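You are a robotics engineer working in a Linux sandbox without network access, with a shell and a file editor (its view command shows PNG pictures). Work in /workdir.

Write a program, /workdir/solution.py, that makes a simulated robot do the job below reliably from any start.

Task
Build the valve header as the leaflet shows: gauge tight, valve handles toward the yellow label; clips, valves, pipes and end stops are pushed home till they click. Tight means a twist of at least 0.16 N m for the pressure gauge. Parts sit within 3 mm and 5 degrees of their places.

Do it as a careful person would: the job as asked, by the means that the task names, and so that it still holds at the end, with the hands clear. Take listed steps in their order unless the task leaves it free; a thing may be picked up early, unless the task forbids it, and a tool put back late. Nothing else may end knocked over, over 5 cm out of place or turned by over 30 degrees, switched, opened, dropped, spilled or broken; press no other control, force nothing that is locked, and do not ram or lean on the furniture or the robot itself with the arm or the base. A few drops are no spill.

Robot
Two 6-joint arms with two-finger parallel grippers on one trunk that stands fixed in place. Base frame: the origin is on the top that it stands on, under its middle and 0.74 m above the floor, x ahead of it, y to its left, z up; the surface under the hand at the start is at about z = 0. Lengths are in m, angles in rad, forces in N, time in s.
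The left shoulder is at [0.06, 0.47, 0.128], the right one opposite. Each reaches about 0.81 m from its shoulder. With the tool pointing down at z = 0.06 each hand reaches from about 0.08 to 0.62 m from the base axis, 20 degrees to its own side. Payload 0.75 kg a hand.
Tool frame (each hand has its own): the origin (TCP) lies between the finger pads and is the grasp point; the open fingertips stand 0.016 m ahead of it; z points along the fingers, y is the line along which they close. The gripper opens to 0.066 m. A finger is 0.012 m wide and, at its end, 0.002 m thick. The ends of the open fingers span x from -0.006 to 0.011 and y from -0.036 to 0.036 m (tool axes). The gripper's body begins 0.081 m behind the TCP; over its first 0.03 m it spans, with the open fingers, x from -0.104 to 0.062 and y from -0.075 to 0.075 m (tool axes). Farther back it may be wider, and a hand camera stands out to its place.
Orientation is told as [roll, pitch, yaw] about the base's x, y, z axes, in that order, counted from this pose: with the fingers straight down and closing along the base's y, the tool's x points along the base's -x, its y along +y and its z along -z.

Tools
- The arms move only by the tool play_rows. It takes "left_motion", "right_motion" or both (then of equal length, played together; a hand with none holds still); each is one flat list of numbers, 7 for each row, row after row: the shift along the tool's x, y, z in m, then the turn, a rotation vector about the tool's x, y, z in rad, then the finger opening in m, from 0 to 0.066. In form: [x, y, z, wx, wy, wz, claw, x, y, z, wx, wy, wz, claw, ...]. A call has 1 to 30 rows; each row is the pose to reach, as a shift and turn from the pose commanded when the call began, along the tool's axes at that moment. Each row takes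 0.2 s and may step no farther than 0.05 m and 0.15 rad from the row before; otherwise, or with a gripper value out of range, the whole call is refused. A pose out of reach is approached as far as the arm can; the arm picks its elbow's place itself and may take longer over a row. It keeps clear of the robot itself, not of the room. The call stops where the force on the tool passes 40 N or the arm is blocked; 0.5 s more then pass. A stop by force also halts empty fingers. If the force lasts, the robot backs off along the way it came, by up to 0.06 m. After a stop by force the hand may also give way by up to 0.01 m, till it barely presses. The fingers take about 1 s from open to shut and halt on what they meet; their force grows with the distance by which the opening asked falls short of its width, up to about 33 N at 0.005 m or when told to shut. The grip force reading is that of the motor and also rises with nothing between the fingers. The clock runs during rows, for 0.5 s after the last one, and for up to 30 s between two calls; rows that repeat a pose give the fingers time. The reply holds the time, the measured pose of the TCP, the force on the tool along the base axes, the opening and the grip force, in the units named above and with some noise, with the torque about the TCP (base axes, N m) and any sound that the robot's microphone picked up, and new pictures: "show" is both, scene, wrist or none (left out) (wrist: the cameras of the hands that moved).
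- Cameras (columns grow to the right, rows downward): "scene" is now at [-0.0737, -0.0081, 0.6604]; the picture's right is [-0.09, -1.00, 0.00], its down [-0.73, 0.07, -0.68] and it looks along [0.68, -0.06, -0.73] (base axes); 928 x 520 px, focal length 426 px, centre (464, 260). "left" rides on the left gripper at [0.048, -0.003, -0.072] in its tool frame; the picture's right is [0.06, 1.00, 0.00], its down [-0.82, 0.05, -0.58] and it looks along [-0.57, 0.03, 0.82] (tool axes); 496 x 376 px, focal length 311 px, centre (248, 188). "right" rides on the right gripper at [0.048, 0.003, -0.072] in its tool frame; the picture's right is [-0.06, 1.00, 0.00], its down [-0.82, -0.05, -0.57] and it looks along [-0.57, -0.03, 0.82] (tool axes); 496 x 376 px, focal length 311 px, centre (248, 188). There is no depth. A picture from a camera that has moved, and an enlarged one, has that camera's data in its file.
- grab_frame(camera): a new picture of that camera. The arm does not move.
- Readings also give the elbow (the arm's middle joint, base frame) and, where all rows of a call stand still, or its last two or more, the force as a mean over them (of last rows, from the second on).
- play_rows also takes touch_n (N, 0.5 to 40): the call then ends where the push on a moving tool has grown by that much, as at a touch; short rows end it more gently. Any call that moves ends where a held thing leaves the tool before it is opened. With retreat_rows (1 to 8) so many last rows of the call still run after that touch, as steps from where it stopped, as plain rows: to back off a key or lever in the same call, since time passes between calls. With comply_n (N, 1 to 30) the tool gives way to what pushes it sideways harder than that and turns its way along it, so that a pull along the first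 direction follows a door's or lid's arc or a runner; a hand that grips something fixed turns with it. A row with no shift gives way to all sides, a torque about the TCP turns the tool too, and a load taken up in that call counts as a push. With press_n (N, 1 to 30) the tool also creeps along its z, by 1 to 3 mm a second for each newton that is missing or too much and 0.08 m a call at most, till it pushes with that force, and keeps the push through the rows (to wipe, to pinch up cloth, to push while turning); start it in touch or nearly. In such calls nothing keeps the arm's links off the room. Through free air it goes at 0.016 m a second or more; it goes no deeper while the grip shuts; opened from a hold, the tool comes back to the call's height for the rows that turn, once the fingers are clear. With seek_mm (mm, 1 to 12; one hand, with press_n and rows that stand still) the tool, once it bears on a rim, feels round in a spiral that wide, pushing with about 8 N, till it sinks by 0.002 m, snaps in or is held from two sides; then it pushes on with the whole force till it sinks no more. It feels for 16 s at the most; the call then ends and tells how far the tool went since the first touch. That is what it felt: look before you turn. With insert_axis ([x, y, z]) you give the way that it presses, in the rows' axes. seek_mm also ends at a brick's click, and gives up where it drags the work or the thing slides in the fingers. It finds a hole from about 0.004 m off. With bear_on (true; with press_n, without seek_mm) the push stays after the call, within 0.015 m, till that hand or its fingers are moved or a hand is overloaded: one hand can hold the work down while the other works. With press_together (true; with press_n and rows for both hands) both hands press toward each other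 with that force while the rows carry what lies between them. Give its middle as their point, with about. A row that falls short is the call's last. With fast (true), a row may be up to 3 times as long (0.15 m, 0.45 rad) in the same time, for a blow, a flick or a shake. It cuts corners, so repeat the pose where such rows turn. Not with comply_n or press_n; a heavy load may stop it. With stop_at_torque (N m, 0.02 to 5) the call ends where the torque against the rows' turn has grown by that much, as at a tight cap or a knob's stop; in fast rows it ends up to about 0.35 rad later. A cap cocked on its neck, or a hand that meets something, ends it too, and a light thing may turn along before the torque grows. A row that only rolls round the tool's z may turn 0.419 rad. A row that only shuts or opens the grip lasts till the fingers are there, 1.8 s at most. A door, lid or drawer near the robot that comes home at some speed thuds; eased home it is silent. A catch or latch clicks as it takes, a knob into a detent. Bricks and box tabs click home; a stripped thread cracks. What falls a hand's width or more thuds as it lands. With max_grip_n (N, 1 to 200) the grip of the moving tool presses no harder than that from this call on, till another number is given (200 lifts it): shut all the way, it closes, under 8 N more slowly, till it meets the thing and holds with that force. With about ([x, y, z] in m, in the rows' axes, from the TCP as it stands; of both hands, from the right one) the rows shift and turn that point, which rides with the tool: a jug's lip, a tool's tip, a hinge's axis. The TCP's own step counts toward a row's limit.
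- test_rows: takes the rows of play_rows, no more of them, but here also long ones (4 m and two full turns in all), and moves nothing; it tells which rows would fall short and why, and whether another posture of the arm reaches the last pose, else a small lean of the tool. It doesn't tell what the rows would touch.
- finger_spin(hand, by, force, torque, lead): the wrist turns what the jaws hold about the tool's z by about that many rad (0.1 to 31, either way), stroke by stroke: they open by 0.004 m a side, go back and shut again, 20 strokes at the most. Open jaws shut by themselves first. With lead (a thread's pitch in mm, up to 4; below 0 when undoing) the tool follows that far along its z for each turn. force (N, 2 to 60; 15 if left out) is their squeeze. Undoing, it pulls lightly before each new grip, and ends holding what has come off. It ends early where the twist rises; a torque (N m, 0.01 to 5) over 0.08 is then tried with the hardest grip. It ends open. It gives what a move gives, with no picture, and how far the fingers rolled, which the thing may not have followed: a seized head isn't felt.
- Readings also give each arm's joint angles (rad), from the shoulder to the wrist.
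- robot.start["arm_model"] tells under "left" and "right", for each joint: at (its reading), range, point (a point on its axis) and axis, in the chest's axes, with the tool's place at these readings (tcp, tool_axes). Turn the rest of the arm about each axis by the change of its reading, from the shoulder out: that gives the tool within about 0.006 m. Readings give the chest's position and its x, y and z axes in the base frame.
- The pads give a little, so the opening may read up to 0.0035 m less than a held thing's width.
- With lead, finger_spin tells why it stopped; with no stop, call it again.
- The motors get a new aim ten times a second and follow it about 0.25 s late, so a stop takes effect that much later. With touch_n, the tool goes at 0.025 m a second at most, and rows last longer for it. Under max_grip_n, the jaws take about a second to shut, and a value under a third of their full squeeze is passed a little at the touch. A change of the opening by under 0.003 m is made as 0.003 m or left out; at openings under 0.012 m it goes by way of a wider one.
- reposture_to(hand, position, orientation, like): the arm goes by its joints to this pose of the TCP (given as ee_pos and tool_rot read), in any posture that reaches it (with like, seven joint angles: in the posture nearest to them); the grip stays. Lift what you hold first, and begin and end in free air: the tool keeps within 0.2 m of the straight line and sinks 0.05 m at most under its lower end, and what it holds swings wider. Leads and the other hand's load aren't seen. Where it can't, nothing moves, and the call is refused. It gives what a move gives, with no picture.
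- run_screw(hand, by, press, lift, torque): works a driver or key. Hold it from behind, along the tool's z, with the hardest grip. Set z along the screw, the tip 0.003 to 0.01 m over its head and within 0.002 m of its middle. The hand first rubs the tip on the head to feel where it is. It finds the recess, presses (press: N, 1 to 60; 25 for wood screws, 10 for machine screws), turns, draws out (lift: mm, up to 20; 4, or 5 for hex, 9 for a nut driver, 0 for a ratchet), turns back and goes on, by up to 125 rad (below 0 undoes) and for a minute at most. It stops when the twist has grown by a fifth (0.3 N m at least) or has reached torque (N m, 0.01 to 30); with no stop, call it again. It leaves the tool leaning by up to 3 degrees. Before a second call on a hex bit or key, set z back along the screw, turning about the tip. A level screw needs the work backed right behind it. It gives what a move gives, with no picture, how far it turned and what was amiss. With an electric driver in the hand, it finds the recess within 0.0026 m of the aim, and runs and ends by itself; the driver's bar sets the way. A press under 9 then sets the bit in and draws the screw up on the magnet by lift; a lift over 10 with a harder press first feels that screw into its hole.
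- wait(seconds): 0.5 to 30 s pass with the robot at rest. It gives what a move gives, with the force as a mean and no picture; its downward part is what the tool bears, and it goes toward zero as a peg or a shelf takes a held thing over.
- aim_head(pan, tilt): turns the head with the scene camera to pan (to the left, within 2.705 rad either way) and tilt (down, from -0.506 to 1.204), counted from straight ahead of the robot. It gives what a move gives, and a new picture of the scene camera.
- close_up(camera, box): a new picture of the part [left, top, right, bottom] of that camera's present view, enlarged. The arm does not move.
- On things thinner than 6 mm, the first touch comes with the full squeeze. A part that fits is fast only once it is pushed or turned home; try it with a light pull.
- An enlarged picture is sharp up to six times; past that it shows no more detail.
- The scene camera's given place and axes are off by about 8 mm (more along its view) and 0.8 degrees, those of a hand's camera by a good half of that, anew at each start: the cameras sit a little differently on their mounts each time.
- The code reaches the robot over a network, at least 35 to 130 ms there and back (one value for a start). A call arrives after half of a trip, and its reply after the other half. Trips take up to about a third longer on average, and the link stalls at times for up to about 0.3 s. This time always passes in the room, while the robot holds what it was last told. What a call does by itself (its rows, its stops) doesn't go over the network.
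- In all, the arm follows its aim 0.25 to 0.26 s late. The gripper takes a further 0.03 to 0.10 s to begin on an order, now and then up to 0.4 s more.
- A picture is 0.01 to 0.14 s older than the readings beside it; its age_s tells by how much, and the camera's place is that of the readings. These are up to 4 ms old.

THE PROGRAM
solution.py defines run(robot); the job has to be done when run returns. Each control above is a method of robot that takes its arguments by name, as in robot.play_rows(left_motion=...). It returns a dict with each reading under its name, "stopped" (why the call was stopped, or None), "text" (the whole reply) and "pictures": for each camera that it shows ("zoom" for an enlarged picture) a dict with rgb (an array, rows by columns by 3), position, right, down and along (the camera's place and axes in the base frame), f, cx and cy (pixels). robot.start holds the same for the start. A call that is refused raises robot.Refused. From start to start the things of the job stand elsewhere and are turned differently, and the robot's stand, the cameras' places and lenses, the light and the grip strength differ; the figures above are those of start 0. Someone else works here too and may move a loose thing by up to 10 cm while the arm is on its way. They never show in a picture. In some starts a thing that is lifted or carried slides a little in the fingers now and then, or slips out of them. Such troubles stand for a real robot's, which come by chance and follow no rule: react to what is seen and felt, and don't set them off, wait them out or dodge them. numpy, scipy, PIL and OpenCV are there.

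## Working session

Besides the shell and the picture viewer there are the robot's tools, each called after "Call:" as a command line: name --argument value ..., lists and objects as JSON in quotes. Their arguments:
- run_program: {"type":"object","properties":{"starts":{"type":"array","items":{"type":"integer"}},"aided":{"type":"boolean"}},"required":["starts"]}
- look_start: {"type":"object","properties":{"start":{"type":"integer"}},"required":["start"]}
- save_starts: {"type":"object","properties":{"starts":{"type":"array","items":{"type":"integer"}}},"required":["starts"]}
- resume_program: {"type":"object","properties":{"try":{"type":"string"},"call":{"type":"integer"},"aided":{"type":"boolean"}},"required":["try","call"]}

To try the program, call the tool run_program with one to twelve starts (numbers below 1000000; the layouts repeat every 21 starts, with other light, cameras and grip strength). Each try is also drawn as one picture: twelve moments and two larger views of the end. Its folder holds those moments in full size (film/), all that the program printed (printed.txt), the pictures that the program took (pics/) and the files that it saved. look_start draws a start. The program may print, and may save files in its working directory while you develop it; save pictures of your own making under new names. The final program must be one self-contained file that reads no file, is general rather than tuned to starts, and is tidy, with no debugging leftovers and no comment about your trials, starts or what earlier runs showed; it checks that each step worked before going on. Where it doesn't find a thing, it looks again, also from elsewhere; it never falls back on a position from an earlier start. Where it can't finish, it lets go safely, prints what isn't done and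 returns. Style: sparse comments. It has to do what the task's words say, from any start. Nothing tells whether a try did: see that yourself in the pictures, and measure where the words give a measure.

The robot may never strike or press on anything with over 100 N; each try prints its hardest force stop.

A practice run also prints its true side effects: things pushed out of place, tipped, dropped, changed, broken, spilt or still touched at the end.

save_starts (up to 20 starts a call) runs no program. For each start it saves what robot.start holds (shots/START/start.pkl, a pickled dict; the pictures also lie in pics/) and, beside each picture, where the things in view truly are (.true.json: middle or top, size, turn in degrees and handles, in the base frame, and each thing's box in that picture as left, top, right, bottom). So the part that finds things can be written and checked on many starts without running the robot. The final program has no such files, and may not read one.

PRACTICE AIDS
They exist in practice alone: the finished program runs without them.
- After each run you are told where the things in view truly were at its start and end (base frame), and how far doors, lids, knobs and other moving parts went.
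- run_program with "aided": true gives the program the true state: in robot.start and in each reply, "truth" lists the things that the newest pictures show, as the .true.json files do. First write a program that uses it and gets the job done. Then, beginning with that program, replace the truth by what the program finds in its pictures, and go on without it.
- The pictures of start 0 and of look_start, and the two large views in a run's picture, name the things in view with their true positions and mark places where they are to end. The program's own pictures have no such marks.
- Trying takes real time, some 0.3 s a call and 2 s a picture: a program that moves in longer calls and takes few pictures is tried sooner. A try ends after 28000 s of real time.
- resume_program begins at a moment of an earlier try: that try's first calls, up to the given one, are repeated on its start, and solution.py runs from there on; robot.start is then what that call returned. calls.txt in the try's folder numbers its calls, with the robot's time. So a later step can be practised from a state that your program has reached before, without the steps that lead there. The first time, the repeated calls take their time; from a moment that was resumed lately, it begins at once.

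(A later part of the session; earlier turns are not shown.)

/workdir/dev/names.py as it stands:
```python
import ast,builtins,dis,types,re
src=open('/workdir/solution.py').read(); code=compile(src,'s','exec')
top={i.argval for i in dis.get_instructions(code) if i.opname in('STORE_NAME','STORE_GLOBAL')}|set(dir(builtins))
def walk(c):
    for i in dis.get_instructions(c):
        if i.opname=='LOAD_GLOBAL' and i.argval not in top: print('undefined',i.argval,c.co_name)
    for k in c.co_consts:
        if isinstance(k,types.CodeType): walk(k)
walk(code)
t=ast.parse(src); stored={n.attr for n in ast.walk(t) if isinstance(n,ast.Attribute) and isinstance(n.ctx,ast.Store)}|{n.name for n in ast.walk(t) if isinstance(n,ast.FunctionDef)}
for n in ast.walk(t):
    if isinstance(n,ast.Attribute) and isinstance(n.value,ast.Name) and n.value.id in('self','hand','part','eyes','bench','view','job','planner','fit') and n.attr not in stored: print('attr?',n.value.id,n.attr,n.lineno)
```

```bash
cd /workdir; wc -l src/*.py; cat mk.sh; cat src/i_job.py
```

```text
   231 src/a_geom.py
   141 src/b_parts.py
   265 src/c_vision.py
   121 src/d_arm.py
   203 src/e_bench.py
   263 src/f_hand.py
   332 src/g_plan.py
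   219 src/h_eyes.py
   398 src/i_job.py
  2173 total
#!/bin/bash
cd /workdir; cat src/*.py "$@" > solution.py
python3 dev/names.py


# ---------------------------------------------------------------- the job

ORDER = ['header', 'first clip', 'second clip', 'gauge', 'blue valve', 'white valve', 'red valve',
         'red pipe', 'white pipe', 'blue pipe', 'red stop', 'white stop', 'blue stop']
SEAT = {'header': 43.5, 'clip': 44.5, 'gauge': 18.5, 'valve': 16.5, 'pipe': 43.5, 'stop': 69.5}
DEPTH = {'header': 26., 'clip': 7.5, 'gauge': 6., 'valve': 16.5, 'pipe': 18.5, 'stop': 15.5}
SUNK = {'header': 4.5, 'clip': 4.8, 'gauge': 3.3, 'valve': 11., 'pipe': 11., 'stop': 11.}
HOVER = 6.


class Job:
    def __init__(self, robot):
        self.robot, self.bench = robot, Bench()
        self.hands = [Hand(robot, side) for side in (LEFT, RIGHT)]
        self.hands[0].other, self.hands[1].other = self.hands[::-1]
        self.eyes = Eyes(robot, self.bench, self.hands)
        self.current, self.failed = None, []

    def travel(self, hand, T, opening=None):
        q, room = hand.solve(T)
        if room < -.05:
            raise Trouble('out of reach')
        obstacles = self.bench.shape(hand.held) + hand.other.shape()
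        hand.follow(route(hand, q, obstacles, hand.width if opening is None else opening), opening)

    def park(self, hand):
        if not hand.parked():
            self.travel(hand, park_pose(hand.side))

    def prepare(self):
        for hand in self.hands:
            hand.rest_at(inverse(hand.side, park_pose(hand.side))[0])
        self.eyes.find_bench()
        middle = self.bench.mount[:3, 3]
        for hand in self.hands:
            shots, s = [], hand.side
            for at, lean, yaw, opening in (((-60, -120, 200), (0, 0), 0, OPEN), ((-10, -40, 170), (.1, .5), .9, 44),
                                           ((0, -130, 150), (.4, .4), -.3, 28)):
                R = frame([lean[0], lean[1] * s, -1], -heading(yaw * s))
                self.travel(hand, pose(middle + np.array(at) * [1, s, 1], R), opening)
                shots.append((self.robot.grab_frame(camera=hand.name)['pictures'][hand.name], hand.q, hand.width))
            self.eyes.calibrate(hand, shots)
            self.park(hand)

    def goals(self, part):
        bench = self.bench
        if part.kind == 'header':
            return [bench.mount @ pose(SEAT['header'] * Z)]
        if part.kind == 'clip':
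            places = [bench.mount @ pose([0, y, SEAT['clip']]) for y in (-SADDLE_Y, SADDLE_Y)]
            return [T for T in places if not any(p.kind == 'clip' and p.home and norm((p.T - T)[:3, 3]) < 20 for p in bench.parts)]
        header = bench['header'].T
        if part.kind == 'gauge':
            return [header @ pose([0, STUD_Y, SEAT['gauge']])]
        kinds = ['valve', 'pipe', 'stop']
        return [header @ pose([0, SPIGOT_Y[part.colour], sum(SEAT[k] for k in kinds[:kinds.index(part.kind) + 1])])]

    def planner(self, part):
        """The plan for the part that is being fitted; any other is only set aside."""
        if part is self.current:
            goals = self.goals(part)
        else:
            foot = np.r_[part.centre()[:2], apply(part.T, part.skin)[:, 2].min()]
            goals = [shifted(part.T, spot - foot) for spot in free_spots(self.bench, part) if norm(spot - foot) > 70]
        return Planner(self.bench, self.hands, part, goals, [goals[0] @ FLIP] * (part.kind == 'header'), self.failed)

    def in_the_way(self, part):
        """The loose neighbour without which the part could be taken."""
        loose = [p for p in self.bench.parts if p is not part and not p.home and p.T is not None]
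        for other in sorted(loose, key=lambda p: norm(p.centre() - part.centre()) - p.radius)[:3]:
            T, other.T = other.T, None
            try:
                self.planner(part).pick()
                return other
            except Blocked:
                pass
            finally:
                other.T = T
        raise Trouble(f'the {part.name} cannot be taken as it lies')

    def opening(self, hand, tool, width, part):
        """How wide the fingers can open round a part without touching its neighbours."""
        q = hand.solve(np.array([tool @ pose(-back * Z) for back in (0, 10, 25)]))[0]
        others = self.bench.shape(part)
        choices = np.minimum(width + np.linspace(SPARE, SNUG, 3), OPEN)
        return max(choices, key=lambda w: clearance(others, hand.points(q, w), RADII + WARY, 1).min() + w / 6)

    def pick(self, part):
        """Takes the part with the grip that the plan for it begins with."""
        planner = self.planner(part)
        hand, G, width, hand.firm = planner.pick()
        self.park(hand.other)
        self.failed.append((hand.side, part.T @ G))
        self.grasp(hand, part, G, width)
        if part.weight > HEAVY:
            hand.slide(shifted(hand.pose(), planner.drag(hand, hand.pose(), hand.width)), 6)
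            part.T = hand.pose() @ inv(hand.grip)
        self.raise_part(hand)
        self.check_hold(hand)
        self.failed.pop()
        return hand

    def grasp(self, hand, part, G, width):
        eyes = self.eyes
        self.travel(hand, part.T @ G @ pose(-BACK * Z), self.opening(hand, part.T @ G, width, part))
        for back in (BACK, 22):
            if back < BACK:
                hand.slide(part.T @ G @ pose(-back * Z), 15)
            eyes.locate(hand, without=part)
            view = hand.view(part.centre(), part.radius + 12)
            T = eyes.spot(view, part, eyes.carried(hand), part.T, .75 if back == BACK else .35)
            if T is None:
                part.missed.append(part.centre())
                part.forget()
                raise Trouble(f'the {part.name} is not to be seen')
            before, part.T = part.T, eyes.ends(view, part, T, eyes.carried(hand))
            if unlike(part, before, part.T) > 1:
                raise Trouble(f'the {part.name} does not lie as thought')
        hand.reach(part.T @ G, 8, 2)
        hand.jaws(0)
        skew = part.kind == 'clip' and abs(G[1, 1]) > .7
        if not (20 if skew else width) - 3.5 < hand.width + 1.2 < width + 3.5:
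            raise Trouble(f'the grip on the {part.name} missed')
        hand.held, hand.grip, hand.span = part, inv(part.T) @ hand.pose(), hand.width
        hand.grip = hand.grip @ pose((inv(hand.grip) @ G)[1, 3] * Y)
        if skew and hand.width < 23:
            hand.grip = turn(swing(hand.grip[:3, 1], G[1, 1] * Y), apply(hand.grip, PAD)) @ hand.grip

    def check_hold(self, hand):
        if hand.width < hand.span - 8:
            hand.lose()
        if hand.held is None:
            raise Trouble('it slipped out of the fingers')
        self.eyes.check_grip(hand)

    def raise_part(self, hand):
        """Lifts the gripped part; if it stays down, lets go of it and trusts the arm with less."""
        part, T = hand.held, hand.pose()
        hand.load = part.weight
        if not hand.lift(lift_of(part)):
            if part.weight > HEAVY:
                hand.loaded_reach = max(600., min(hand.loaded_reach, stretch(hand.side, T[:3, 3])) - 20)
            hand.trim[:] = 0
            hand.slide(T, 4)
            self.release(hand)
            raise Trouble('it does not come up')

    def release(self, hand, T=None):
        part = hand.held
        part.T = hand.pose() @ inv(hand.grip) if T is None else T
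        hand.held, hand.load = None, 0.
        hand.jaws(self.opening(hand, hand.pose(), hand.width + 1.5, part))
        self.withdraw(hand)

    def withdraw(self, hand):
        """Draws the open fingers back from what lies between them."""
        T = hand.pose()
        back, inward = -T[:3, 2], unit((shoulder(hand.side) - T[:3, 3]) * [1, 1, 0])
        for v in (BACK * back, 35 * back, 30 * back + 15 * inward, 30 * Z, 20 * back):
            if hand.can_slide(shifted(T, v)):
                hand.slide(shifted(T, v), 10)
                break
        if hand.astray:
            hand.rest_at(hand.q)

    def bring_over(self, hand, T):
        self.travel(hand, T @ hand.grip)
        self.check_hold(hand)
        self.eyes.locate(hand)

    def put_down(self, hand, T):
        self.bring_over(hand, shifted(T, lift_of(hand.held) * Z))
        hand.slide(shifted(T, 6 * Z) @ hand.grip, 10)
        hand.slide(shifted(T, -3 * Z) @ hand.grip, 1.5, learn=False)
        hand.bear(0)
        self.release(hand)

    def align(self, hand, goal, height):
        """Brings the held part to a height over its goal; returns the tool's pose for the goal."""
        part = hand.held
        want = shifted(goal, height * Z)
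        tool = want @ hand.grip
        for _ in range(3):
            hand.slide(tool, 6)
            T, _ = self.eyes.held_pose(hand, want[:3, 3], 150 if part.kind == 'header' else 35)
            if part.round:
                want = pose(want[:3, 3], frame(want[:3, 2], T[:3, 0]))
            v, w = gap(T, want)
            tool = want @ inv(T) @ hand.pose()
            if norm(v[:2]) < 1.3 and abs(v[2]) < 3 and norm(w) < 1.5 * DEG:
                break
        return shifted(tool, -height * Z)

    def enter(self, hand, goal):
        """Lowers the held part into its seat, feeling for it if it lands on the rim; returns the tool's pose there."""
        depth = DEPTH[hand.held.kind]
        self.bring_over(hand, shifted(goal, (depth + HOVER + 10) * Z))
        for _ in range(3):
            tool = self.align(hand, goal, depth + HOVER)
            height = lambda: (hand.pose() - tool)[2, 3]
            hand.slide(shifted(tool, (depth + 3) * Z), 1.5)
            hand.slide(shifted(tool, (depth - 9) * Z), 1.5, learn=False)
            for radius in (1.3, 2.4, 3.5):
                if height() > depth - 2.7:
                    hand.stir(shifted(tool, (depth - 8) * Z), radius)
            if height() < depth - 2.7:
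                hand.slide(shifted(hand.pose(), -(height() + 1) * Z), 2.5, learn=False)
                if height() < SUNK[hand.held.kind]:
                    return tool
            hand.slide(shifted(hand.pose(), (depth + HOVER + 4 - height()) * Z), 4)
            self.check_hold(hand)
        raise Trouble('it does not go in')

    def push(self, hand, lowest):
        """Pushes down ever harder till something snaps, or till the tool has sunk too far."""
        force = 7.
        for reading in (23, 30, 34, 37, 42, None):
            if 'snap' in hand.heard or hand.pose()[2, 3] < lowest or hand.bear(force) or reading is None:
                break
            force += np.clip((reading - hand.force[2]) / 1.45, 1.5, 10)
        hand.bear(0)
        return 'snap' in hand.heard

    def press(self, part):
        """Presses a part home with the tips of the shut fingers."""
        top = apply(part.T, part.skin)[:, 2].max()
        tip = np.r_[part.T[:2, 3], top]
        turns = [rot(lean * DEG * heading(a)) @ rot(yaw * Z) @ DOWN for lean in (0, 10, 20)
                 for a in np.arange(0, 2 * PI, PI / 4 if lean else 7) for yaw in np.arange(0, 2 * PI, PI / 6)]
        tools = np.array([pose(tip - R @ TIP, R) for R in turns])
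        planner = self.planner(part)
        cost = np.array([planner.rate(h, tools, np.full(len(tools), -SNUG), True, look=True) for h in self.hands]) + 8 * (1 + tools[:, 2, 2])
        if not np.isfinite(cost.min()):
            return False
        h, i = np.unravel_index(cost.argmin(), cost.shape)
        hand, tool = self.hands[h], tools[i]
        hand.heard = ''
        self.park(hand.other)
        self.travel(hand, shifted(tool, 22 * Z), 0)
        self.eyes.locate(hand)
        hand.reach(shifted(tool, 5 * Z), 5)
        hand.slide(shifted(tool, -5 * Z), 1.5, learn=False)
        part.home = self.push(hand, tool[2, 3] - 16)
        self.withdraw(hand)
        return part.home

    def screw(self, part):
        """Turns the gauge tight in half turns, holding it from above by its faces."""
        pinch, options = apply(part.T, [.8, 0, 42]), []
        for hand, lean, face in itertools.product(self.hands, (0, 3, 6, 9), (-1, 1)):
            outward = unit((pinch - shoulder(hand.side)) * [1, 1, 0])
            R = frame(np.tan(lean * DEG) * outward - Z, face * part.T[:3, 1])
            tool = pose(pinch - R[:, 2] * PAD[2], R)
            q, room = hand.solve(np.array([tool @ turn(a * Z) for a in np.linspace(0, PI, 9)]))
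            if room.min() > .1 and np.abs(np.diff(q, axis=0)).max() < 1:
                options.append((self.planner(part).rate(hand, tool[None], np.array([OPEN]), True, look=True)[0] + lean / 2, hand, tool))
        cost, hand, tool = min(options, key=lambda o: o[0], default=(np.inf, None, None))
        if not np.isfinite(cost):
            raise Trouble('no grip to turn it with')
        self.park(hand.other)
        self.grasp(hand, part, inv(part.T) @ tool, 22.5)
        hand.held = None
        for stroke in range(10):
            hand.bear(2)
            start = hand.q[5]
            twist = hand.twist(PI)
            part.T = part.T @ turn(-abs(hand.q[5] - start) * Z) @ pose(-.75 * Z)
            hand.bear(0)
            hand.jaws(OPEN)
            if twist > TIGHT:
                break
            hand.send([hand.aim @ turn(-PI * Z)])
            hand.jaws(0)
        part.home = twist > TIGHT
        self.withdraw(hand)
        return part.home

    def fit_part(self, hand, goal):
        part = hand.held
        hand.heard, hand.firm = '', False
        tool = self.enter(hand, goal)
        part.home = part.kind == 'header' or part.kind != 'gauge' and self.push(hand, tool[2, 3] - 4)
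        part.set_in = 0 if part.home else 4 if part.kind == 'gauge' else 2
        self.release(hand, goal)

    def fasten(self, part):
        """Works on a part that sits in its place but is not fast yet; in the end it is taken out again."""
        part.set_in -= 1
        part.home = self.screw(part) if part.kind == 'gauge' else self.press(part)
        if not part.home:
            if not part.set_in and part.kind == 'valve':
                part.T, part.lead = part.T @ UPEND['valve'], 0.
            raise Trouble('it is not fast')

    def advance(self, part):
        """Takes the part one step on: to its place, or to where it can be taken anew."""
        hand = next((h for h in self.hands if h.held is not None), None)
        if hand is None:
            if part.T is None:
                self.search(part)
            if part.set_in and part.foot(part.T) > 40:
                return self.fasten(part)
            part.set_in = 0
            try:
                hand = self.pick(part)
            except Blocked:
                hand = self.pick(self.in_the_way(part))
        T, twin, final = self.planner(hand.held).put(hand, hand.firm)
        hand.grip = twin @ hand.grip
        (self.fit_part if final and hand.held is part else self.put_down)(hand, T)

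    def overlook(self, p):
        """Brings a hand camera as straight over a point as it will go."""
        hand = self.hands[int(p[1] < 0)]
        self.park(hand.other)
        aside = np.c_[RNG.normal(size=(600, 2)) * 110, RNG.uniform(240, 330, 600)]
        tools = np.array([pose(p + v, frame(-v, RNG.normal(size=3))) for v in aside]) @ inv(hand.lens)
        q, room = hand.solve(tools)
        free = (room > .2) & (clearance(self.bench.shape(), hand.points(q, OPEN), RADII + WARY) > 20)
        cost = np.linalg.norm(aside[:, :2], axis=1) + 30 * np.abs(q - hand.q).max(1)
        self.travel(hand, tools[np.where(free, cost, np.inf).argmin()], OPEN)
        return hand

    def search(self, part):
        """Looks for a part that the head does not see with the hand cameras."""
        places = [np.array([x, side * y, 20.]) for side in (1, -1) for y in (130, 390) for x in (580, 380)]
        for p in [part.centre(T) for T in part.hints] + places:
            hand = self.overlook(p)
            self.eyes.inspect(part, self.eyes.scan([self.eyes.locate(hand)], part, self.eyes.carried(hand)), hand)
            if part.T is not None:
                return
        part.missed = []
        raise Trouble(f'the {part.name} is not to be found')

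    def clear(self):
        """Takes the empty hands out of the way and looks at the bench."""
        for hand in self.hands:
            if hand.held is None:
                self.park(hand)
        self.eyes.survey()

    def recover(self):
        for hand in self.hands:
            if hand.width < hand.span - 8:
                hand.lose()
            if hand.held is not None and not hand.load:
                self.release(hand)
            if hand.held is not None:
                return hand.rise(25)
            if hand.astray or clearance(self.bench.shape(), hand.points(hand.q[None], hand.width), RADII)[0] < 12:
                hand.jaws(hand.width + SPARE)
                self.withdraw(hand)
        self.clear()

    def install(self, part):
        self.current, self.failed, faults = part, [], 0
        for _ in range(20):
            try:
                if faults:
                    faults = 0
                    self.recover()
                if not part.home:
                    self.advance(part)
                if part.home:
                    self.clear()
                    return self.eyes.seated(part)
            except (Trouble, self.robot.Refused, np.linalg.LinAlgError) as why:
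                print(f'{part.name}: {why}')
                faults += 1
        raise Trouble(f'the {part.name} could not be fitted')

    def give_up(self):
        """Sets down whatever is held and takes the hands away."""
        self.current = None
        for hand in self.hands:
            try:
                if hand.held is not None:
                    T, twin, _ = self.planner(hand.held).put(hand, True)
                    hand.grip = twin @ hand.grip
                    self.put_down(hand, T)
                self.park(hand)
            except (Trouble, self.robot.Refused) as why:
                print(f'{hand.name} hand: {why}')


def run(robot):
    job = Job(robot)
    try:
        job.prepare()
        for name in ORDER:
            job.install(job.bench[name])
    except (Trouble, robot.Refused) as why:
        print(why)
        job.give_up()
    missing = [name for name in ORDER if not job.bench[name].home]
    print('Not done: ' + ', '.join(missing) if missing else 'The valve header is built.')
```

```bash
cd /workdir; cat src/f_hand.py
```

```text
# ---------------------------------------------------------------- one arm

SAG = np.array([0, 45, 23, 90, 60, 0]) * 1e-3
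PLAY = np.array([5, 7, 7, 2.5, 2.6, 8]) * 1e-3
RUB = np.array([0, .26, .25, 0, 0, 0])
STIFFNESS = np.array([150, 195, 215, 50, 70, 15]) * 1e3
HEAVY = 3.
WRIST_DRAG, TIGHT = .16, .42
MIDDLE = np.array([425., 0, 14])


class Trouble(Exception):
    """A step went wrong and has to be looked at anew."""


class Blocked(Trouble):
    """No grip on a part leads to its place."""


def park_pose(side):
    return pose([350, -540 * side, 270], DOWN)


class Hand:
    """One arm. Joint angles are as read, poses are true ones, by what the hand camera has shown."""

    def __init__(self, robot, side):
        self.robot, self.side = robot, side
        self.name = 'left' if side == LEFT else 'right'
        self.take(robot.start)
        self.aim, self.opening = self.read, OPEN
        self.lens, self.gain = lens(side), 1.
        self.trim = np.zeros((2, 6))
        self.held, self.grip, self.span, self.firm, self.load = None, None, 0., False, 0.
        self.heard, self.astray, self.loaded_reach = '', False, 655.
        # joint offsets, the bench's shift and turn, and what is left at the tool
        self.error = np.zeros(16)
        self.doubt = np.diag(np.r_[[2 * DEG] * 6, 8, 8, 5, .5 * DEG, [1] * 3, [.35 * DEG] * 3] ** 2)
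        self.seen_at = self.q

    def take(self, reply):
        get = lambda key: np.array(reply[f'{self.name}_{key}'], float)
        self.read = pose(get('ee_pos') * 1e3, Rotation.from_euler('xyz', get('tool_rot')).as_matrix() @ DOWN)
        self.q = inverse(self.side, self.read)[0]
        self.width, self.force, self.torque = float(get('width')) * 1e3, get('force'), get('torque')
        self.reply = reply

    def frames(self, error):
        return shifted(turn(error[9] * Z, MIDDLE), error[6:9]), pose(error[10:13], rot(error[13:]))

    def pose(self, q=None, error=None):
        error = self.error if error is None else error
        world, tool = self.frames(error)
        return world @ forward(self.side, (self.q if q is None else q) + error[:6]) @ tool

    def solve(self, T):
        """Joint angles for tool poses, and the room that is left to the limits (below 0 is out of reach)."""
        world, tool = self.frames(self.error)
        q, short = inverse(self.side, inv(world) @ T @ inv(tool))
        q = q - self.error[:6]
        q[..., 3::2] = (q[..., 3::2] + PI) % (2 * PI) - PI
        return q, np.minimum(q - LOW, HIGH - q).min(-1) - short / 100

    def points(self, q, opening):
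        return apply(self.frames(self.error)[0], arm_points(self.side, q + self.error[:6], opening))

    def shape(self, T=None):
        T = self.pose() if T is None else T
        _, wrist, elbow = links(self.side, self.q + self.error[:6])
        arm = [rod(32, -20, norm(b - a), BLACK, a, unit(b - a)) for a, b in ((wrist, elbow), (elbow, shoulder(self.side)))]
        return (finger_shape(self.width) + GRIPPER).at(T) + Shape(arm)

    def slope(self, q):
        T = self.pose(q)
        return np.array([np.r_[gap(T, self.pose(q, self.error + e))] for e in 1e-5 * np.eye(16)]).T * 1e5

    def leeway(self):
        """How far the tool may be from where it is thought to be, after the way since the last look."""
        fade = np.exp(-norm(self.q - self.seen_at) / 1.5)
        self.seen_at = self.q
        self.error[10:] *= fade
        keep = np.r_[np.ones(10), np.full(6, fade)]
        self.doubt = self.doubt * np.outer(keep, keep) + np.diag((1 - keep ** 2) * np.r_[np.zeros(10), [1] * 3, [.35 * DEG] * 3] ** 2)
        H = self.slope(self.q)
        return np.linalg.cholesky(H @ self.doubt @ H.T + np.diag([.5] * 3 + [.2 * DEG] * 3) ** 2)

    def correct(self, T, cov):
        for _ in range(2):
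            H = self.slope(self.q)
            K = self.doubt @ H.T @ np.linalg.inv(H @ self.doubt @ H.T + cov)
            if _ == 0:
                before = self.error
            self.error = before + K @ (np.r_[gap(self.pose(), T)] + H @ (self.error - before))
        self.doubt = self.doubt - K @ H @ self.doubt

    def command(self, q, way, force):
        """What to ask of the soft joints so that they come to q, going this way and exerting this force."""
        T = forward(self.side, q[:, None] + 1e-4 * np.eye(7, 6, -1))
        tip, body = T[..., :3, 3], T[..., 2, 3] - 100 * T[..., 2, 2]
        lever = (body[:, :1] - body[:, 1:]) * 10
        torque = np.einsum('nji,ni->nj', (tip[:, 1:] - tip[:, :1]) * 1e4, np.broadcast_to(force + self.load * Z, (len(q), 3)))
        trim = self.trim.mean(0) + way * (self.trim[1] - self.trim[0]) / 2
        twist = torque / STIFFNESS - SAG * lever
        return q + twist + way * (PLAY + RUB * np.abs(twist)) + trim

    def send(self, aims, opening=None, **options):
        """Plays commanded poses; tells why the robot stopped, if it did."""
        self.opening = self.opening if opening is None else float(np.clip(opening, 0, OPEN))
        rows, last = [], self.aim
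        for T in aims:
            v, w = gap(last, T)
            n = int(max(norm(v) / 48, norm(w) / .145)) + 1
            rows += [blend(last, T, i / n) for i in range(1, n)] + [T]
            last = T
        for i in range(0, len(rows), 30):
            steps = [inv(self.aim) @ T for T in rows[i:i + 30]]
            motion = [float(v) for D in steps for v in (*D[:3, 3] / 1e3, *rotvec(D), self.opening / 1e3)]
            reply = self.robot.play_rows(**{self.name + '_motion': motion}, **options)
            self.take(reply)
            self.heard += str(reply.get('heard', ''))
            self.aim = rows[i:i + 30][-1]
            why = reply['stopped'] or next((key for key in reply if 'out of reach' in key), None)
            if why:
                if 'left the tool' in why:
                    self.lose()
                self.aim, self.astray = self.pushing(0), True
                return why

    def follow(self, path, opening=None, learn=True, **options):
        """Goes along joint angles and leaves the joints at rest in the middle of their friction."""
        path = np.array(path)
        steps = np.diff(np.vstack([self.q, path]), axis=0)
        way = np.zeros_like(steps)
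        for i, step in enumerate(steps):
            way[i] = np.where(np.abs(step) > 2e-4, np.sign(step), way[i - 1])
        moved = np.abs(path - self.q).max(0) > 4e-4
        way *= moved
        self.trim *= np.exp(-np.abs(steps).sum(0).max() / 2)
        rows = np.vstack([path, path[-1], path[-1]]), np.vstack([way, way[-1], 0 * way[-1]])
        why = self.send(forward(self.side, self.command(*rows, np.zeros(3))), opening, **options)
        if why:
            raise Trouble(why)
        if learn:
            miss = np.clip(path[-1] - self.q, -.012, .012) * moved
            self.trim += miss * np.where(way[-1] == np.array([[-1], [1]]), .6, .3)

    def straight(self, T, step):
        """Joint angles along the straight line to a pose, or None."""
        start = self.pose()
        v, w = gap(start, T)
        n = int(max(norm(v) / step, norm(w) * 250 / step)) + 1
        q, room = self.solve(np.array([blend(start, T, i / n) for i in range(n + 1)]))
        if room.min() > min(room[0], 0) - .05 and np.abs(np.diff(q, axis=0)).max() < 1:
            return q[1:]

    def can_slide(self, T):
        return self.straight(T, 10) is not None

    def slide(self, T, step, **options):
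        path = self.straight(T, step)
        if path is None:
            raise Trouble('out of reach')
        self.follow(path, **options)

    def reach(self, T, step, within=1.5):
        """Slides to a pose, and once more if the joints came to rest beside it."""
        for _ in range(2):
            self.slide(T, step)
            if norm((T - self.pose())[:3, 3]) < within:
                break

    def pushing(self, force):
        """The command with which the arm, where it stands, pushes straight down with a force."""
        lever = jacobian(self.side, self.q)[2]
        way = -np.sign(lever * force) * (np.abs(lever) > 30)
        return forward(self.side, self.command(self.q[None], way, -force * Z)[0])

    def bear(self, force):
        return self.send([self.pushing(force)] * 2)

    def stir(self, T, radius):
        """Rubs what it holds round in a circle about a pose."""
        turns = np.arange(1, 25) * PI / 8
        circle = [shifted(T, radius * min(1, a / (PI / 2)) * heading(a)) for a in turns]
        self.follow(self.solve(np.array(circle))[0], learn=False)

    def twist(self, by):
        """Rolls the tool clockwise till it meets a firm twist; tells by how much the twist has grown."""
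        felt = lambda: -self.torque @ self.read[:3, 2]
        self.send([self.aim @ turn(.1 * Z)])
        left = by - .1
        while left > .01:
            step = min(left, .03 if felt() > WRIST_DRAG + .1 else .6)
            self.send([self.aim @ turn(step * s * Z) for s in np.linspace(0, 1, int(step / .11) + 2)[1:]], stop_at_torque=.45)
            left -= step
            if felt() > WRIST_DRAG + TIGHT:
                break
        return felt() - WRIST_DRAG

    def raised(self, q, by):
        """Joint angles with the tool higher by so much, and nearer to the shoulder if need be."""
        T = self.pose(q)
        for inward in (0, .3, .7, 1.2):
            up, room = self.solve(shifted(T, by * (Z + inward * unit((shoulder(self.side) - T[:3, 3]) * [1, 1, 0]))))
            if room > 0 and np.abs(up - q).max() < 1.2 and up[2] > (BENT if self.load > HEAVY else min(q[2] - .05, .8)):
                return up
        return q - np.array([0, by / 500, 0, 0, 0, 0])

    def rise(self, by):
        self.follow(np.linspace(self.q, self.raised(self.q, by), int(by / 5) + 2)[1:])

    def lift(self, height):
        T = shifted(self.pose(), height * Z)
        for _ in range(2):
            if self.can_slide(T):
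                self.slide(T, 8)
            else:
                self.rise(T[2, 3] - self.pose()[2, 3])
            if self.pose()[2, 3] > T[2, 3] - 5:
                return True

    def jaws(self, opening, **options):
        why = self.send([self.aim] * 2, opening, **options)
        if why:
            raise Trouble(why)

    def parked(self):
        return norm((self.pose() - park_pose(self.side))[:3, 3]) < 60

    def lose(self):
        if self.held is not None:
            self.held.T = self.held.last = None
        self.held, self.load = None, 0.

    def rest_at(self, q):
        """Goes to joint angles that lie in free air, which also makes sure of the commanded pose."""
        self.trim[:] = 0
        q = self.command(q[None], 0, 0)[0]
        self.aim, self.astray = forward(self.side, q), False
        turns = Rotation.from_matrix(self.aim[:3, :3] @ DOWN).as_euler('xyz')
        self.take(self.robot.reposture_to(hand=self.name, position=list(self.aim[:3, 3] / 1e3), orientation=list(turns),
                                          like=list(np.insert(q, 2, 0))))

    def view(self, around=None, radius=0):
        """A picture by the hand camera, enlarged on a ball if one is given."""
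        if around is None:
            picture = self.robot.grab_frame(camera=self.name)['pictures'][self.name]
        else:
            picture = enlarge(self.robot, self.name, self.pose() @ self.lens, self.wide, around, radius, 3)
        view = View(picture, self.gain)
        self.q = inverse(self.side, view.told @ inv(lens(self.side)))[0]
        view.T = self.pose() @ self.lens
        return view


def enlarge(robot, camera, T, wide, around, radius, most):
    L = apply(inv(T), around)
    centre = wide.centre + wide.f * L[:2] / L[2]
    half = wide.size / 2 * np.clip(2 * radius * wide.f / L[2] / wide.size[1], 1 / most, 1)
    centre = np.clip(centre, half, wide.size - half)
    return robot.close_up(camera=camera, box=[int(round(v)) for v in np.r_[centre - half, centre + half]])['pictures']['zoom']
```

```bash
cd /workdir; cat src/g_plan.py
```

```text
# ---------------------------------------------------------------- grips and plans

PAD, TIP = np.array([3., 0, 7]), np.array([3., 0, 15])
BACK, SPARE, SNUG = 55., 12., 7.
REGRIP = 6.


class Grips:
    """Tool poses in a part's axes, as kinds by twins, with their widths and costs; firm ones will do to fit it."""

    def __init__(self, part):
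        rows = []
        for centre, across, width, cost, firm, *shallow in self.pinches(part):
            along = unit(np.cross(across, -Z if abs(across[2]) < .9 else X))
            base = np.c_[along, across, np.cross(along, across)]
            for pitch in np.arange(-180, 180, 7.5 if part.kind == 'valve' else 5.625 if part.round else 11.25):
                for flip in (0, PI)[:1 if part.round and abs(across[2]) < .9 else 2]:
                    R = base @ rot(pitch * DEG * Y) @ rot(flip * Z)
                    rows.append((pose(centre - R @ (PAD + sum(shallow) * Z), R), width, cost, firm))
        T, self.width, self.cost, self.firm = (np.array(a) for a in zip(*rows))
        free = np.ones(len(T), bool)
        for back in (0, 8, 18, 32):
            P = hand_points(T @ pose(-back * Z), np.minimum(self.width + SPARE, OPEN))
            free &= (part.shape.distance(P.reshape(-1, 3)).min(0).reshape(len(T), -1) - HAND[:, 4] - WARY[:len(HAND)] / 2).min(1) > .3
        faces = np.array([(x, s, 15 - b, .1 * b + 1.3) for b in (-2, 2, 6, 12, 20, 30) for s in (-1, 1)
                          for x in np.linspace(-3.5 - .36 * b, 9.5 + .25 * b, 5)])
        P = np.tile(faces[:, :3], (len(T), 1, 1))
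        P[..., 1] *= self.width[:, None] / 2 + faces[:, 3]
        P = P @ np.swapaxes(T[:, :3, :3], 1, 2) + T[:, None, :3, 3]
        free &= part.shape.distance(P.reshape(-1, 3)).min(0).reshape(len(T), -1).min(1) > 0
        self.width, self.cost, self.firm = self.width[free], self.cost[free], self.firm[free]
        self.T = part.twins @ T[free, None]

    @staticmethod
    def pinches(part):
        p = lambda *v: np.array(v, float)
        if part.kind == 'header':
            yield from ((p(0, y, 1), X, 25.4, 0, True) for y in (-5,))
            yield from ((p(0, -23, 27.5), heading(a * DEG), 15.8, 3, True) for a in range(0, 180, 15))
        elif part.kind == 'clip':
            yield p(0, 0, 12), X, 45, 0, True
            yield p(0, 0, 15), Y, 20, 1.5, False
            yield from ((p(0, 0, 15), heading((90 + a) * DEG), 20 + .65 * abs(a), 2 + abs(a) / 10, False) for a in (-32, -16, 16, 32))
        elif part.kind == 'gauge':
            yield p(.8, 0, 45), Y, 50, 0, True
            yield p(.8, 0, 50), X, 22.5, 0, True
            yield from ((p(.8, 0, 45), rot(a * DEG * X) @ Y, 50, abs(a) / 30, True) for a in (-50, -25, 25, 50))
            yield from ((p(0, 0, 8), heading(a * DEG), 21.4, 4, False) for a in (60, 90, 120))
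        elif part.kind == 'valve':
            yield from ((p(0, 0, 31) + 6.6 * heading(a * DEG), heading(a * DEG), 37.3, 0, True) for a in (-16.3, 0, 16.3))
            yield from ((p(0, 0, z), Y, 23, .5, True) for z in (24, 38))
            yield from ((p(0, 0, z), heading(a * DEG), 24, 2.5, z > 31) for z in (6, 55) for a in range(15, 180, 30))
            yield p(0, 0, 31), Z, 62, 4, False
        elif part.kind == 'pipe':
            yield from ((p(0, 0, z), Y, 16, cost, True) for z, cost in ((55, 0), (70, .3)))
        else:
            yield from ((p(0, 0, z), Y, 24, cost, True) for z, cost in ((12.5, 0), (8, .5)))
            yield p(0, 0, 11), Z, 22, 2, False
            yield p(0, 0, 16), Y, 24, 3, False, 4


def clearance(obstacles, P, radii, reach=25.):
    """Least gap between balls (poses by balls by 3) and the obstacles or the table, for each pose."""
    least = np.minimum(P[..., 2] - radii, reach)
    lo, hi = obstacles.hulls().min(1), obstacles.hulls().max(1)
    flat, r = P.reshape(-1, 3), np.broadcast_to(radii, P.shape[:-1]).ravel()
    least = least.ravel()
    pad = (r + reach)[:, None]
    upper, lower = flat + pad, flat - pad
    for k in np.flatnonzero((lo < upper.max(0)).all(1) & (hi > lower.min(0)).all(1)):
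        i = np.flatnonzero(upper[:, 1] > lo[k, 1])
        i = i[(lower[i] < hi[k]).all(1) & (upper[i] > lo[k]).all(1)]
        if len(i):
            least[i] = np.minimum(least[i], obstacles.only([k]).distance(flat[i])[0] - r[i])
    return least.reshape(P.shape[:-1]).min(-1)


def lift_of(part):
    return {'header': 36., 'pipe': 28., 'valve': 28.}.get(part.kind, 22.)


def free_spots(bench, part):
    """A level spot with room for a part in each zone of the table."""
    tall = bench.shape(part)
    tall = tall.only(tall.hulls()[..., 2].max(1) > BOARD_TOP + 3)
    spots = np.array([(x, y, 0.) for x in np.arange(300, 601, 20) for y in np.arange(-480, 481, 20)])
    spots[:, 2] = [bench.ground(p) for p in spots]
    margin = min(part.radius, 40) + 22
    level = [all(bench.ground(p + margin * heading(a)) == p[2] for a in np.arange(8) * PI / 4) for p in spots]
    space = tall.distance(spots + 12 * Z).min(0)
    merit = np.where(level & (space > margin - 5) & (spots[:, 2] <= BOARD_TOP), np.minimum(space, 75), -np.inf)
    merit -= ramp(np.hypot(spots[:, 0] - 60, np.abs(spots[:, 1]) - 470), 480, 720) * 25
    if part.T is not None:
        merit -= np.linalg.norm(spots - part.centre(), axis=1) / 40
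    zone = np.digitize(spots[:, 1], [-330, -170, -50, 50, 170, 330]) + 7 * ((spots[:, 0] < MIDDLE[0]) & (np.abs(spots[:, 1]) < 330))
    best = [np.where(zone == z, merit, -np.inf) for z in np.unique(zone)]
    return [spots[m.argmax()] for m in best if m.max() > -np.inf]


def free_drags(bench, part):
    """Shifts along rays, and whether a part can be slid so far over what it lies on."""
    near, skin = bench.shape(part), apply(part.T, part.skin[::2])
    near = near.only(near.hulls()[..., 2].max(1) > skin[:, 2].min() + 3).near(part.centre(), part.radius + 170)
    least = max(min(8, near.distance(skin).min(initial=9) - .5), 1)
    shifts = np.array([np.outer(range(0, 161, 8), heading(a)) for a in np.arange(0, 2 * PI, PI / 18)])
    free = np.zeros(shifts.shape[:2], bool)
    for ray, ok in zip(shifts, free):
        for i, v in enumerate(ray):
            if i and (near.distance(skin + v).min(initial=9) < least or bench.ground(part.centre() + v) != bench.ground(part.centre())):
                break
            ok[i] = True
    return shifts, free


class Planner:
    """Finds the grips, and the places to put a part down between them, that bring it to a goal."""

    def __init__(self, bench, hands, part, goals, extra=(), avoid=()):
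        self.bench, self.hands, self.part, self.avoid = bench, hands, part, avoid
        self.obstacles = bench.shape(part)
        self.grips = part.grips = getattr(part, 'grips', None) or Grips(part)
        self.goals, self.extra = goals, list(extra)
        self.finish = np.min([self.table(T, True) for T in goals], 0) + np.where(self.grips.firm, 0, np.inf)
        self.places = None

    def rate(self, hand, tools, widths, exact, level=0., first=False, look=False):
        """Cost of holding the part, and of coming and going, with each of these tool poses."""
        cost = np.full(len(tools), np.inf)
        i = np.flatnonzero(tools[:, 2, 2] < .3)
        poses = np.array([tools[i], tools[i] @ pose(-BACK * Z), pose(lift_of(self.part) * Z) @ tools[i]])
        q, room = hand.solve(poses)
        room = np.where(np.abs(q - q[0]).max((0, 2)) < 1, room.min(0), -1)
        if self.part.weight > HEAVY:
            room = np.minimum(room - .15 * (not look), (hand.loaded_reach + 160 * first - stretch(hand.side, tools[i, :3, 3])) / 150)
            room = np.minimum(room, q[::2, :, 2].min(0) - BENT + .4 * first)
        keep = np.flatnonzero(room > 0)
        opening = np.minimum(widths[i[keep]] + SNUG, OPEN)
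        gaps = (hand_points(poses[0, keep], opening)[..., 2] - (RADII + WARY)[:len(HAND)]).min(1, initial=99) - level
        keep, opening, gaps = keep[gaps > -1], opening[gaps > -1], gaps[gaps > -1]
        if exact and len(keep):
            path = np.array([q[0, keep] + s * (q[n, keep] - q[0, keep]) for n, s in ((1, 0), (1, .2), (1, .5), (1, 1), (2, 1))])
            gaps = clearance(self.obstacles, hand.points(path, opening), RADII + WARY, 6).min(0)
        i, room, lean = i[keep], room[keep], np.arccos(-tools[i[keep], 2, 2])
        tight = 2 * ramp(gaps, 3, 0) + 6 * ramp(gaps, 0, -2)
        cost[i] = np.where(gaps > -2, tight + 4 * ramp(room, .4, 0) ** 2 + .7 * lean ** 2, np.inf)
        cost[i] += 4 * ramp(q[0, keep, 2], .85, .35) ** 2
        if look:
            cost += 4 * ramp(tools[:, 2, :3] @ hand.lens[:3, 2], -.65, -.1)
        else:
            cost[i] += 3 * ramp(q[0, keep, 2], 1.15, .7)
        return cost

    def costs(self, hand, T, exact, first=False, look=True):
        g = self.grips
        level = 0 if exact else apply(T, self.part.skin)[:, 2].min()
        return self.rate(hand, (T @ g.T).reshape(-1, 4, 4), np.repeat(g.width, g.T.shape[1]), exact, level, first, look).reshape(g.T.shape[:2])

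    def table(self, T, exact, look=False):
        return np.array([self.costs(hand, T, exact, False, look).min(1) for hand in self.hands])

    def free_places(self):
        part, out = self.part, list(self.extra)
        tall = self.obstacles.only(self.obstacles.hulls()[..., 2].max(1) > BOARD_TOP + 3)
        for spot in free_spots(self.bench, part):
            for rest in part.lying(15 if part.kind in ('valve', 'header') else 30, True):
                T = shifted(rest, spot)
                stays = rest[2, 2] > .9 or part.kind != 'header'
                if stays and tall.distance(apply(T, part.skin[::3])).min() > 8 and not self.bench.straddles(part, T):
                    out.append(T)
        return out

    def survey_places(self):
        if self.places is None:
            self.places = self.free_places()
            self.exact = np.zeros(len(self.places), bool)
            self.tables = np.array([self.table(T, False) for T in self.places]).reshape(-1, *self.finish.shape)
            upright = np.array([abs(T[2, 2]) > .9 for T in self.places], bool)
            self.toll = REGRIP + 3 * (self.part.round & ~upright) + 1.5 * (upright & (self.part.radius > 30))

    def onward(self):
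        """The cost from each place on, and from each grip on."""
        held = self.finish + self.grips.cost
        lying = np.full(len(self.places), np.inf)
        for _ in range(3 * bool(self.places)):
            lying = (self.tables + held).min((1, 2)) + self.toll
            held = np.minimum(self.finish, (self.tables + lying[:, None, None]).min(0)) + self.grips.cost
        return lying, held

    def confirmed(self, place, lying, held):
        """Checks the places of the best plan from this place on for obstacles; true if all had been checked."""
        for _ in range(4):
            if not self.exact[place]:
                self.tables[place], self.exact[place] = self.table(self.places[place], True), True
                return False
            h, c = np.unravel_index((self.tables[place] + held).argmin(), held.shape)
            via = self.tables[:, h, c] + lying
            if self.finish[h, c] <= via.min():
                break
            place = via.argmin()
        return True

    def drag(self, hand, tool, width):
        """The shift by which a heavy part is best slid toward the shoulder before it is lifted."""
        shifts, free = self.drags
        q, room = hand.solve(np.array([shifted(tool, v) for v in shifts[free]]))
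        gaps = clearance(self.obstacles, hand.points(q, width), RADII + WARY, 1)
        ok = free.copy()
        ok[free] = (room > min(room[0], .1) - .02) & (gaps > gaps[0] - 1)
        v = shifts[np.logical_and.accumulate(ok, 1)]
        return v[(np.maximum(stretch(hand.side, tool[:3, 3] + v), hand.loaded_reach - 55) + .15 * np.linalg.norm(v, axis=1)).argmin()]

    def pick(self):
        """The hand, the tool's pose in the part's axes and the width for the next grip."""
        g, part = self.grips, self.part
        first = np.array([self.costs(hand, part.T, True, True) for hand in self.hands])
        if part.weight > HEAVY:
            self.drags = free_drags(self.bench, part)
            for h, c, t in np.argwhere(np.isfinite(first)):
                hand, tool = self.hands[h], part.T @ g.T[c, t]
                over = stretch(hand.side, tool[:3, 3] + self.drag(hand, tool, g.width[c])) - hand.loaded_reach
                first[h, c, t] += 8 * ramp(over, -50, 0) if over < 0 else np.inf
        for side, T in self.avoid:
            D = np.linalg.norm((part.T @ g.T - T)[..., :3, :3], axis=(-1, -2))
            first[[hand.side for hand in self.hands].index(side)] += 2.5 * np.exp(-(D / .5) ** 2)
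        held = self.finish + g.cost
        if (first.min(2) + held).min() > REGRIP + 1:
            self.survey_places()
            while self.places:
                lying, held = self.onward()
                h, c = np.unravel_index((first.min(2) + held).argmin(), held.shape)
                via = self.tables[:, h, c] + lying
                if self.finish[h, c] <= via.min() or self.confirmed(via.argmin(), lying, held):
                    break
        total = first + held[..., None]
        h, c, t = np.unravel_index(total.argmin(), total.shape)
        self.total = total.min()
        if not np.isfinite(self.total):
            raise Blocked(f'no grip brings the {part.name} to its place')
        return self.hands[h], g.T[c, t], g.width[c], g.firm[c]

    def put(self, hand, firm):
        """Where to take the held part, as which twin, and whether that is a goal."""
        def best(T, exact):
            poses = T @ self.part.twins
            level = 0 if exact else apply(T, self.part.skin)[:, 2].min()
            cost = self.rate(hand, poses @ hand.grip, np.full(len(poses), hand.width), exact, level)
            cost += .1 * np.abs(hand.solve(poses @ hand.grip)[0] - hand.q).max(1)
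            return cost.min(), T, self.part.twins[cost.argmin()]

        cost, *goal = min((best(T, True) for T in self.goals), key=lambda b: b[0])
        cost += 0 if firm else np.inf
        if cost > REGRIP + 2:
            self.survey_places()
            found = [best(T, False) for T in self.places]
            checked = set()
            while self.places:
                lying, held = self.onward()
                via = np.array([f[0] for f in found]) + np.minimum(lying, 80)
                i = int(via.argmin())
                if not via[i] < cost:
                    break
                if i not in checked:
                    found[i] = best(self.places[i], True)
                    checked.add(i)
                elif self.confirmed(i, lying, held):
                    return *found[i][1:], False
        if not np.isfinite(cost):
            raise Trouble(f'no way on with the {self.part.name} as it is held')
        return *goal, True


def route(hand, goal, obstacles, opening):
    """Joint angles along a free way to the goal, arched as high as it needs to be."""
    def gaps(path):
        P, n = hand.points(path, opening), len(HAND)
        least = np.minimum(clearance(obstacles, P[:, :n], (RADII + WARY)[:n]), clearance(obstacles, P[:, n:], RADII[n:]))
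        if hand.held is None:
            return least
        T = hand.pose(path) @ inv(hand.grip)
        P = hand.held.skin[::3] @ np.swapaxes(T[:, :3, :3], 1, 2) + T[:, None, :3, 3]
        return np.minimum(least, clearance(obstacles, P, 1.))

    def levelled(path):
        """Keeps a heavy part from tilting on the way."""
        T = hand.pose(path)
        ups = T[:, :3, :3] @ hand.grip[2, :3]
        want = ups[0] + np.outer(np.linspace(0, 1, len(path)), ups[-1] - ups[0])
        q, room = hand.solve(np.array([nudged(A, 0, swing(a, b)) for A, a, b in zip(T, ups, want)]))
        return q if room.min() > -.03 and np.abs(np.diff(q, axis=0)).max() < .5 else path

    def spaced(corners, step):
        fine = np.concatenate([np.linspace(a, b, 30, endpoint=False) for a, b in zip(corners, corners[1:])] + [corners[-1:]])
        fine = levelled(fine) if heavy else fine
        P = hand.points(fine, opening)[:, [0, len(HAND) - 4, len(HAND) - 1]]
        way = np.r_[0, np.cumsum(np.linalg.norm(np.diff(P, axis=0), axis=-1).max(1) + 1e-6)]
        at = np.linspace(0, way[-1], int(way[-1] / step) + 2)
        return np.array([np.interp(at, way, joint) for joint in fine.T]).T, at

    def ways():
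        yield [start, goal]
        heights = [hand.pose(q)[2, 3] for q in (start, goal)]
        for top in np.arange(min(heights) + 25, 380, 25):
            a, b = (hand.raised(q, max(top - z, 15)) for q, z in zip((start, goal), heights))
            yield [start, a, b, goal]
            yield [start, a, (a + b) / 2 - [0, .25, 0, 0, 0, 0], b, goal]
        for n in range(200):
            if best[1] > -3 - n / 25:
                return
            a, b = (hand.raised(q, RNG.uniform(20, 200)) for q in (start, goal))
            via = [a + s * (b - a) + RNG.normal(size=6) * [.2, .2, .2, .3, .3, .5] - [0, .2, 0, 0, 0, 0]
                   for s in ((.5,), (.15, .85))[n % 2]]
            yield [start, a, *np.clip(via, LOW + [0, 0, .77, 0, 0, 0], HIGH), b, goal]

    start, heavy = hand.q, hand.load > HEAVY
    ends = np.minimum(gaps(np.array([start, goal])).min(), 6) - 3
    best = -np.inf, -np.inf, None
    for corners in ways():
        path, at = spaced(corners, 12)
        margin = (gaps(path) - np.minimum(ends + np.minimum(at, at[-1] - at) / 5, 16)).min()
        best = max(best, (min(margin, 0) - at[-1] / 100, margin, corners), key=lambda b: b[0])
        if margin > 0:
            break
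    path, _ = spaced(best[2], 8)
    if best[1] < -8 and gaps(path).min() < 0:
        raise Trouble('no free way')
    at, i = [], 0
    while i < len(path) - 1:
        i += int(np.clip(1 + min(i, len(path) - 1 - i) / 2.5, 1, 2 if heavy else 5 if hand.held is None else 4))
        at.append(min(i, len(path) - 1))
    return path[at]
```

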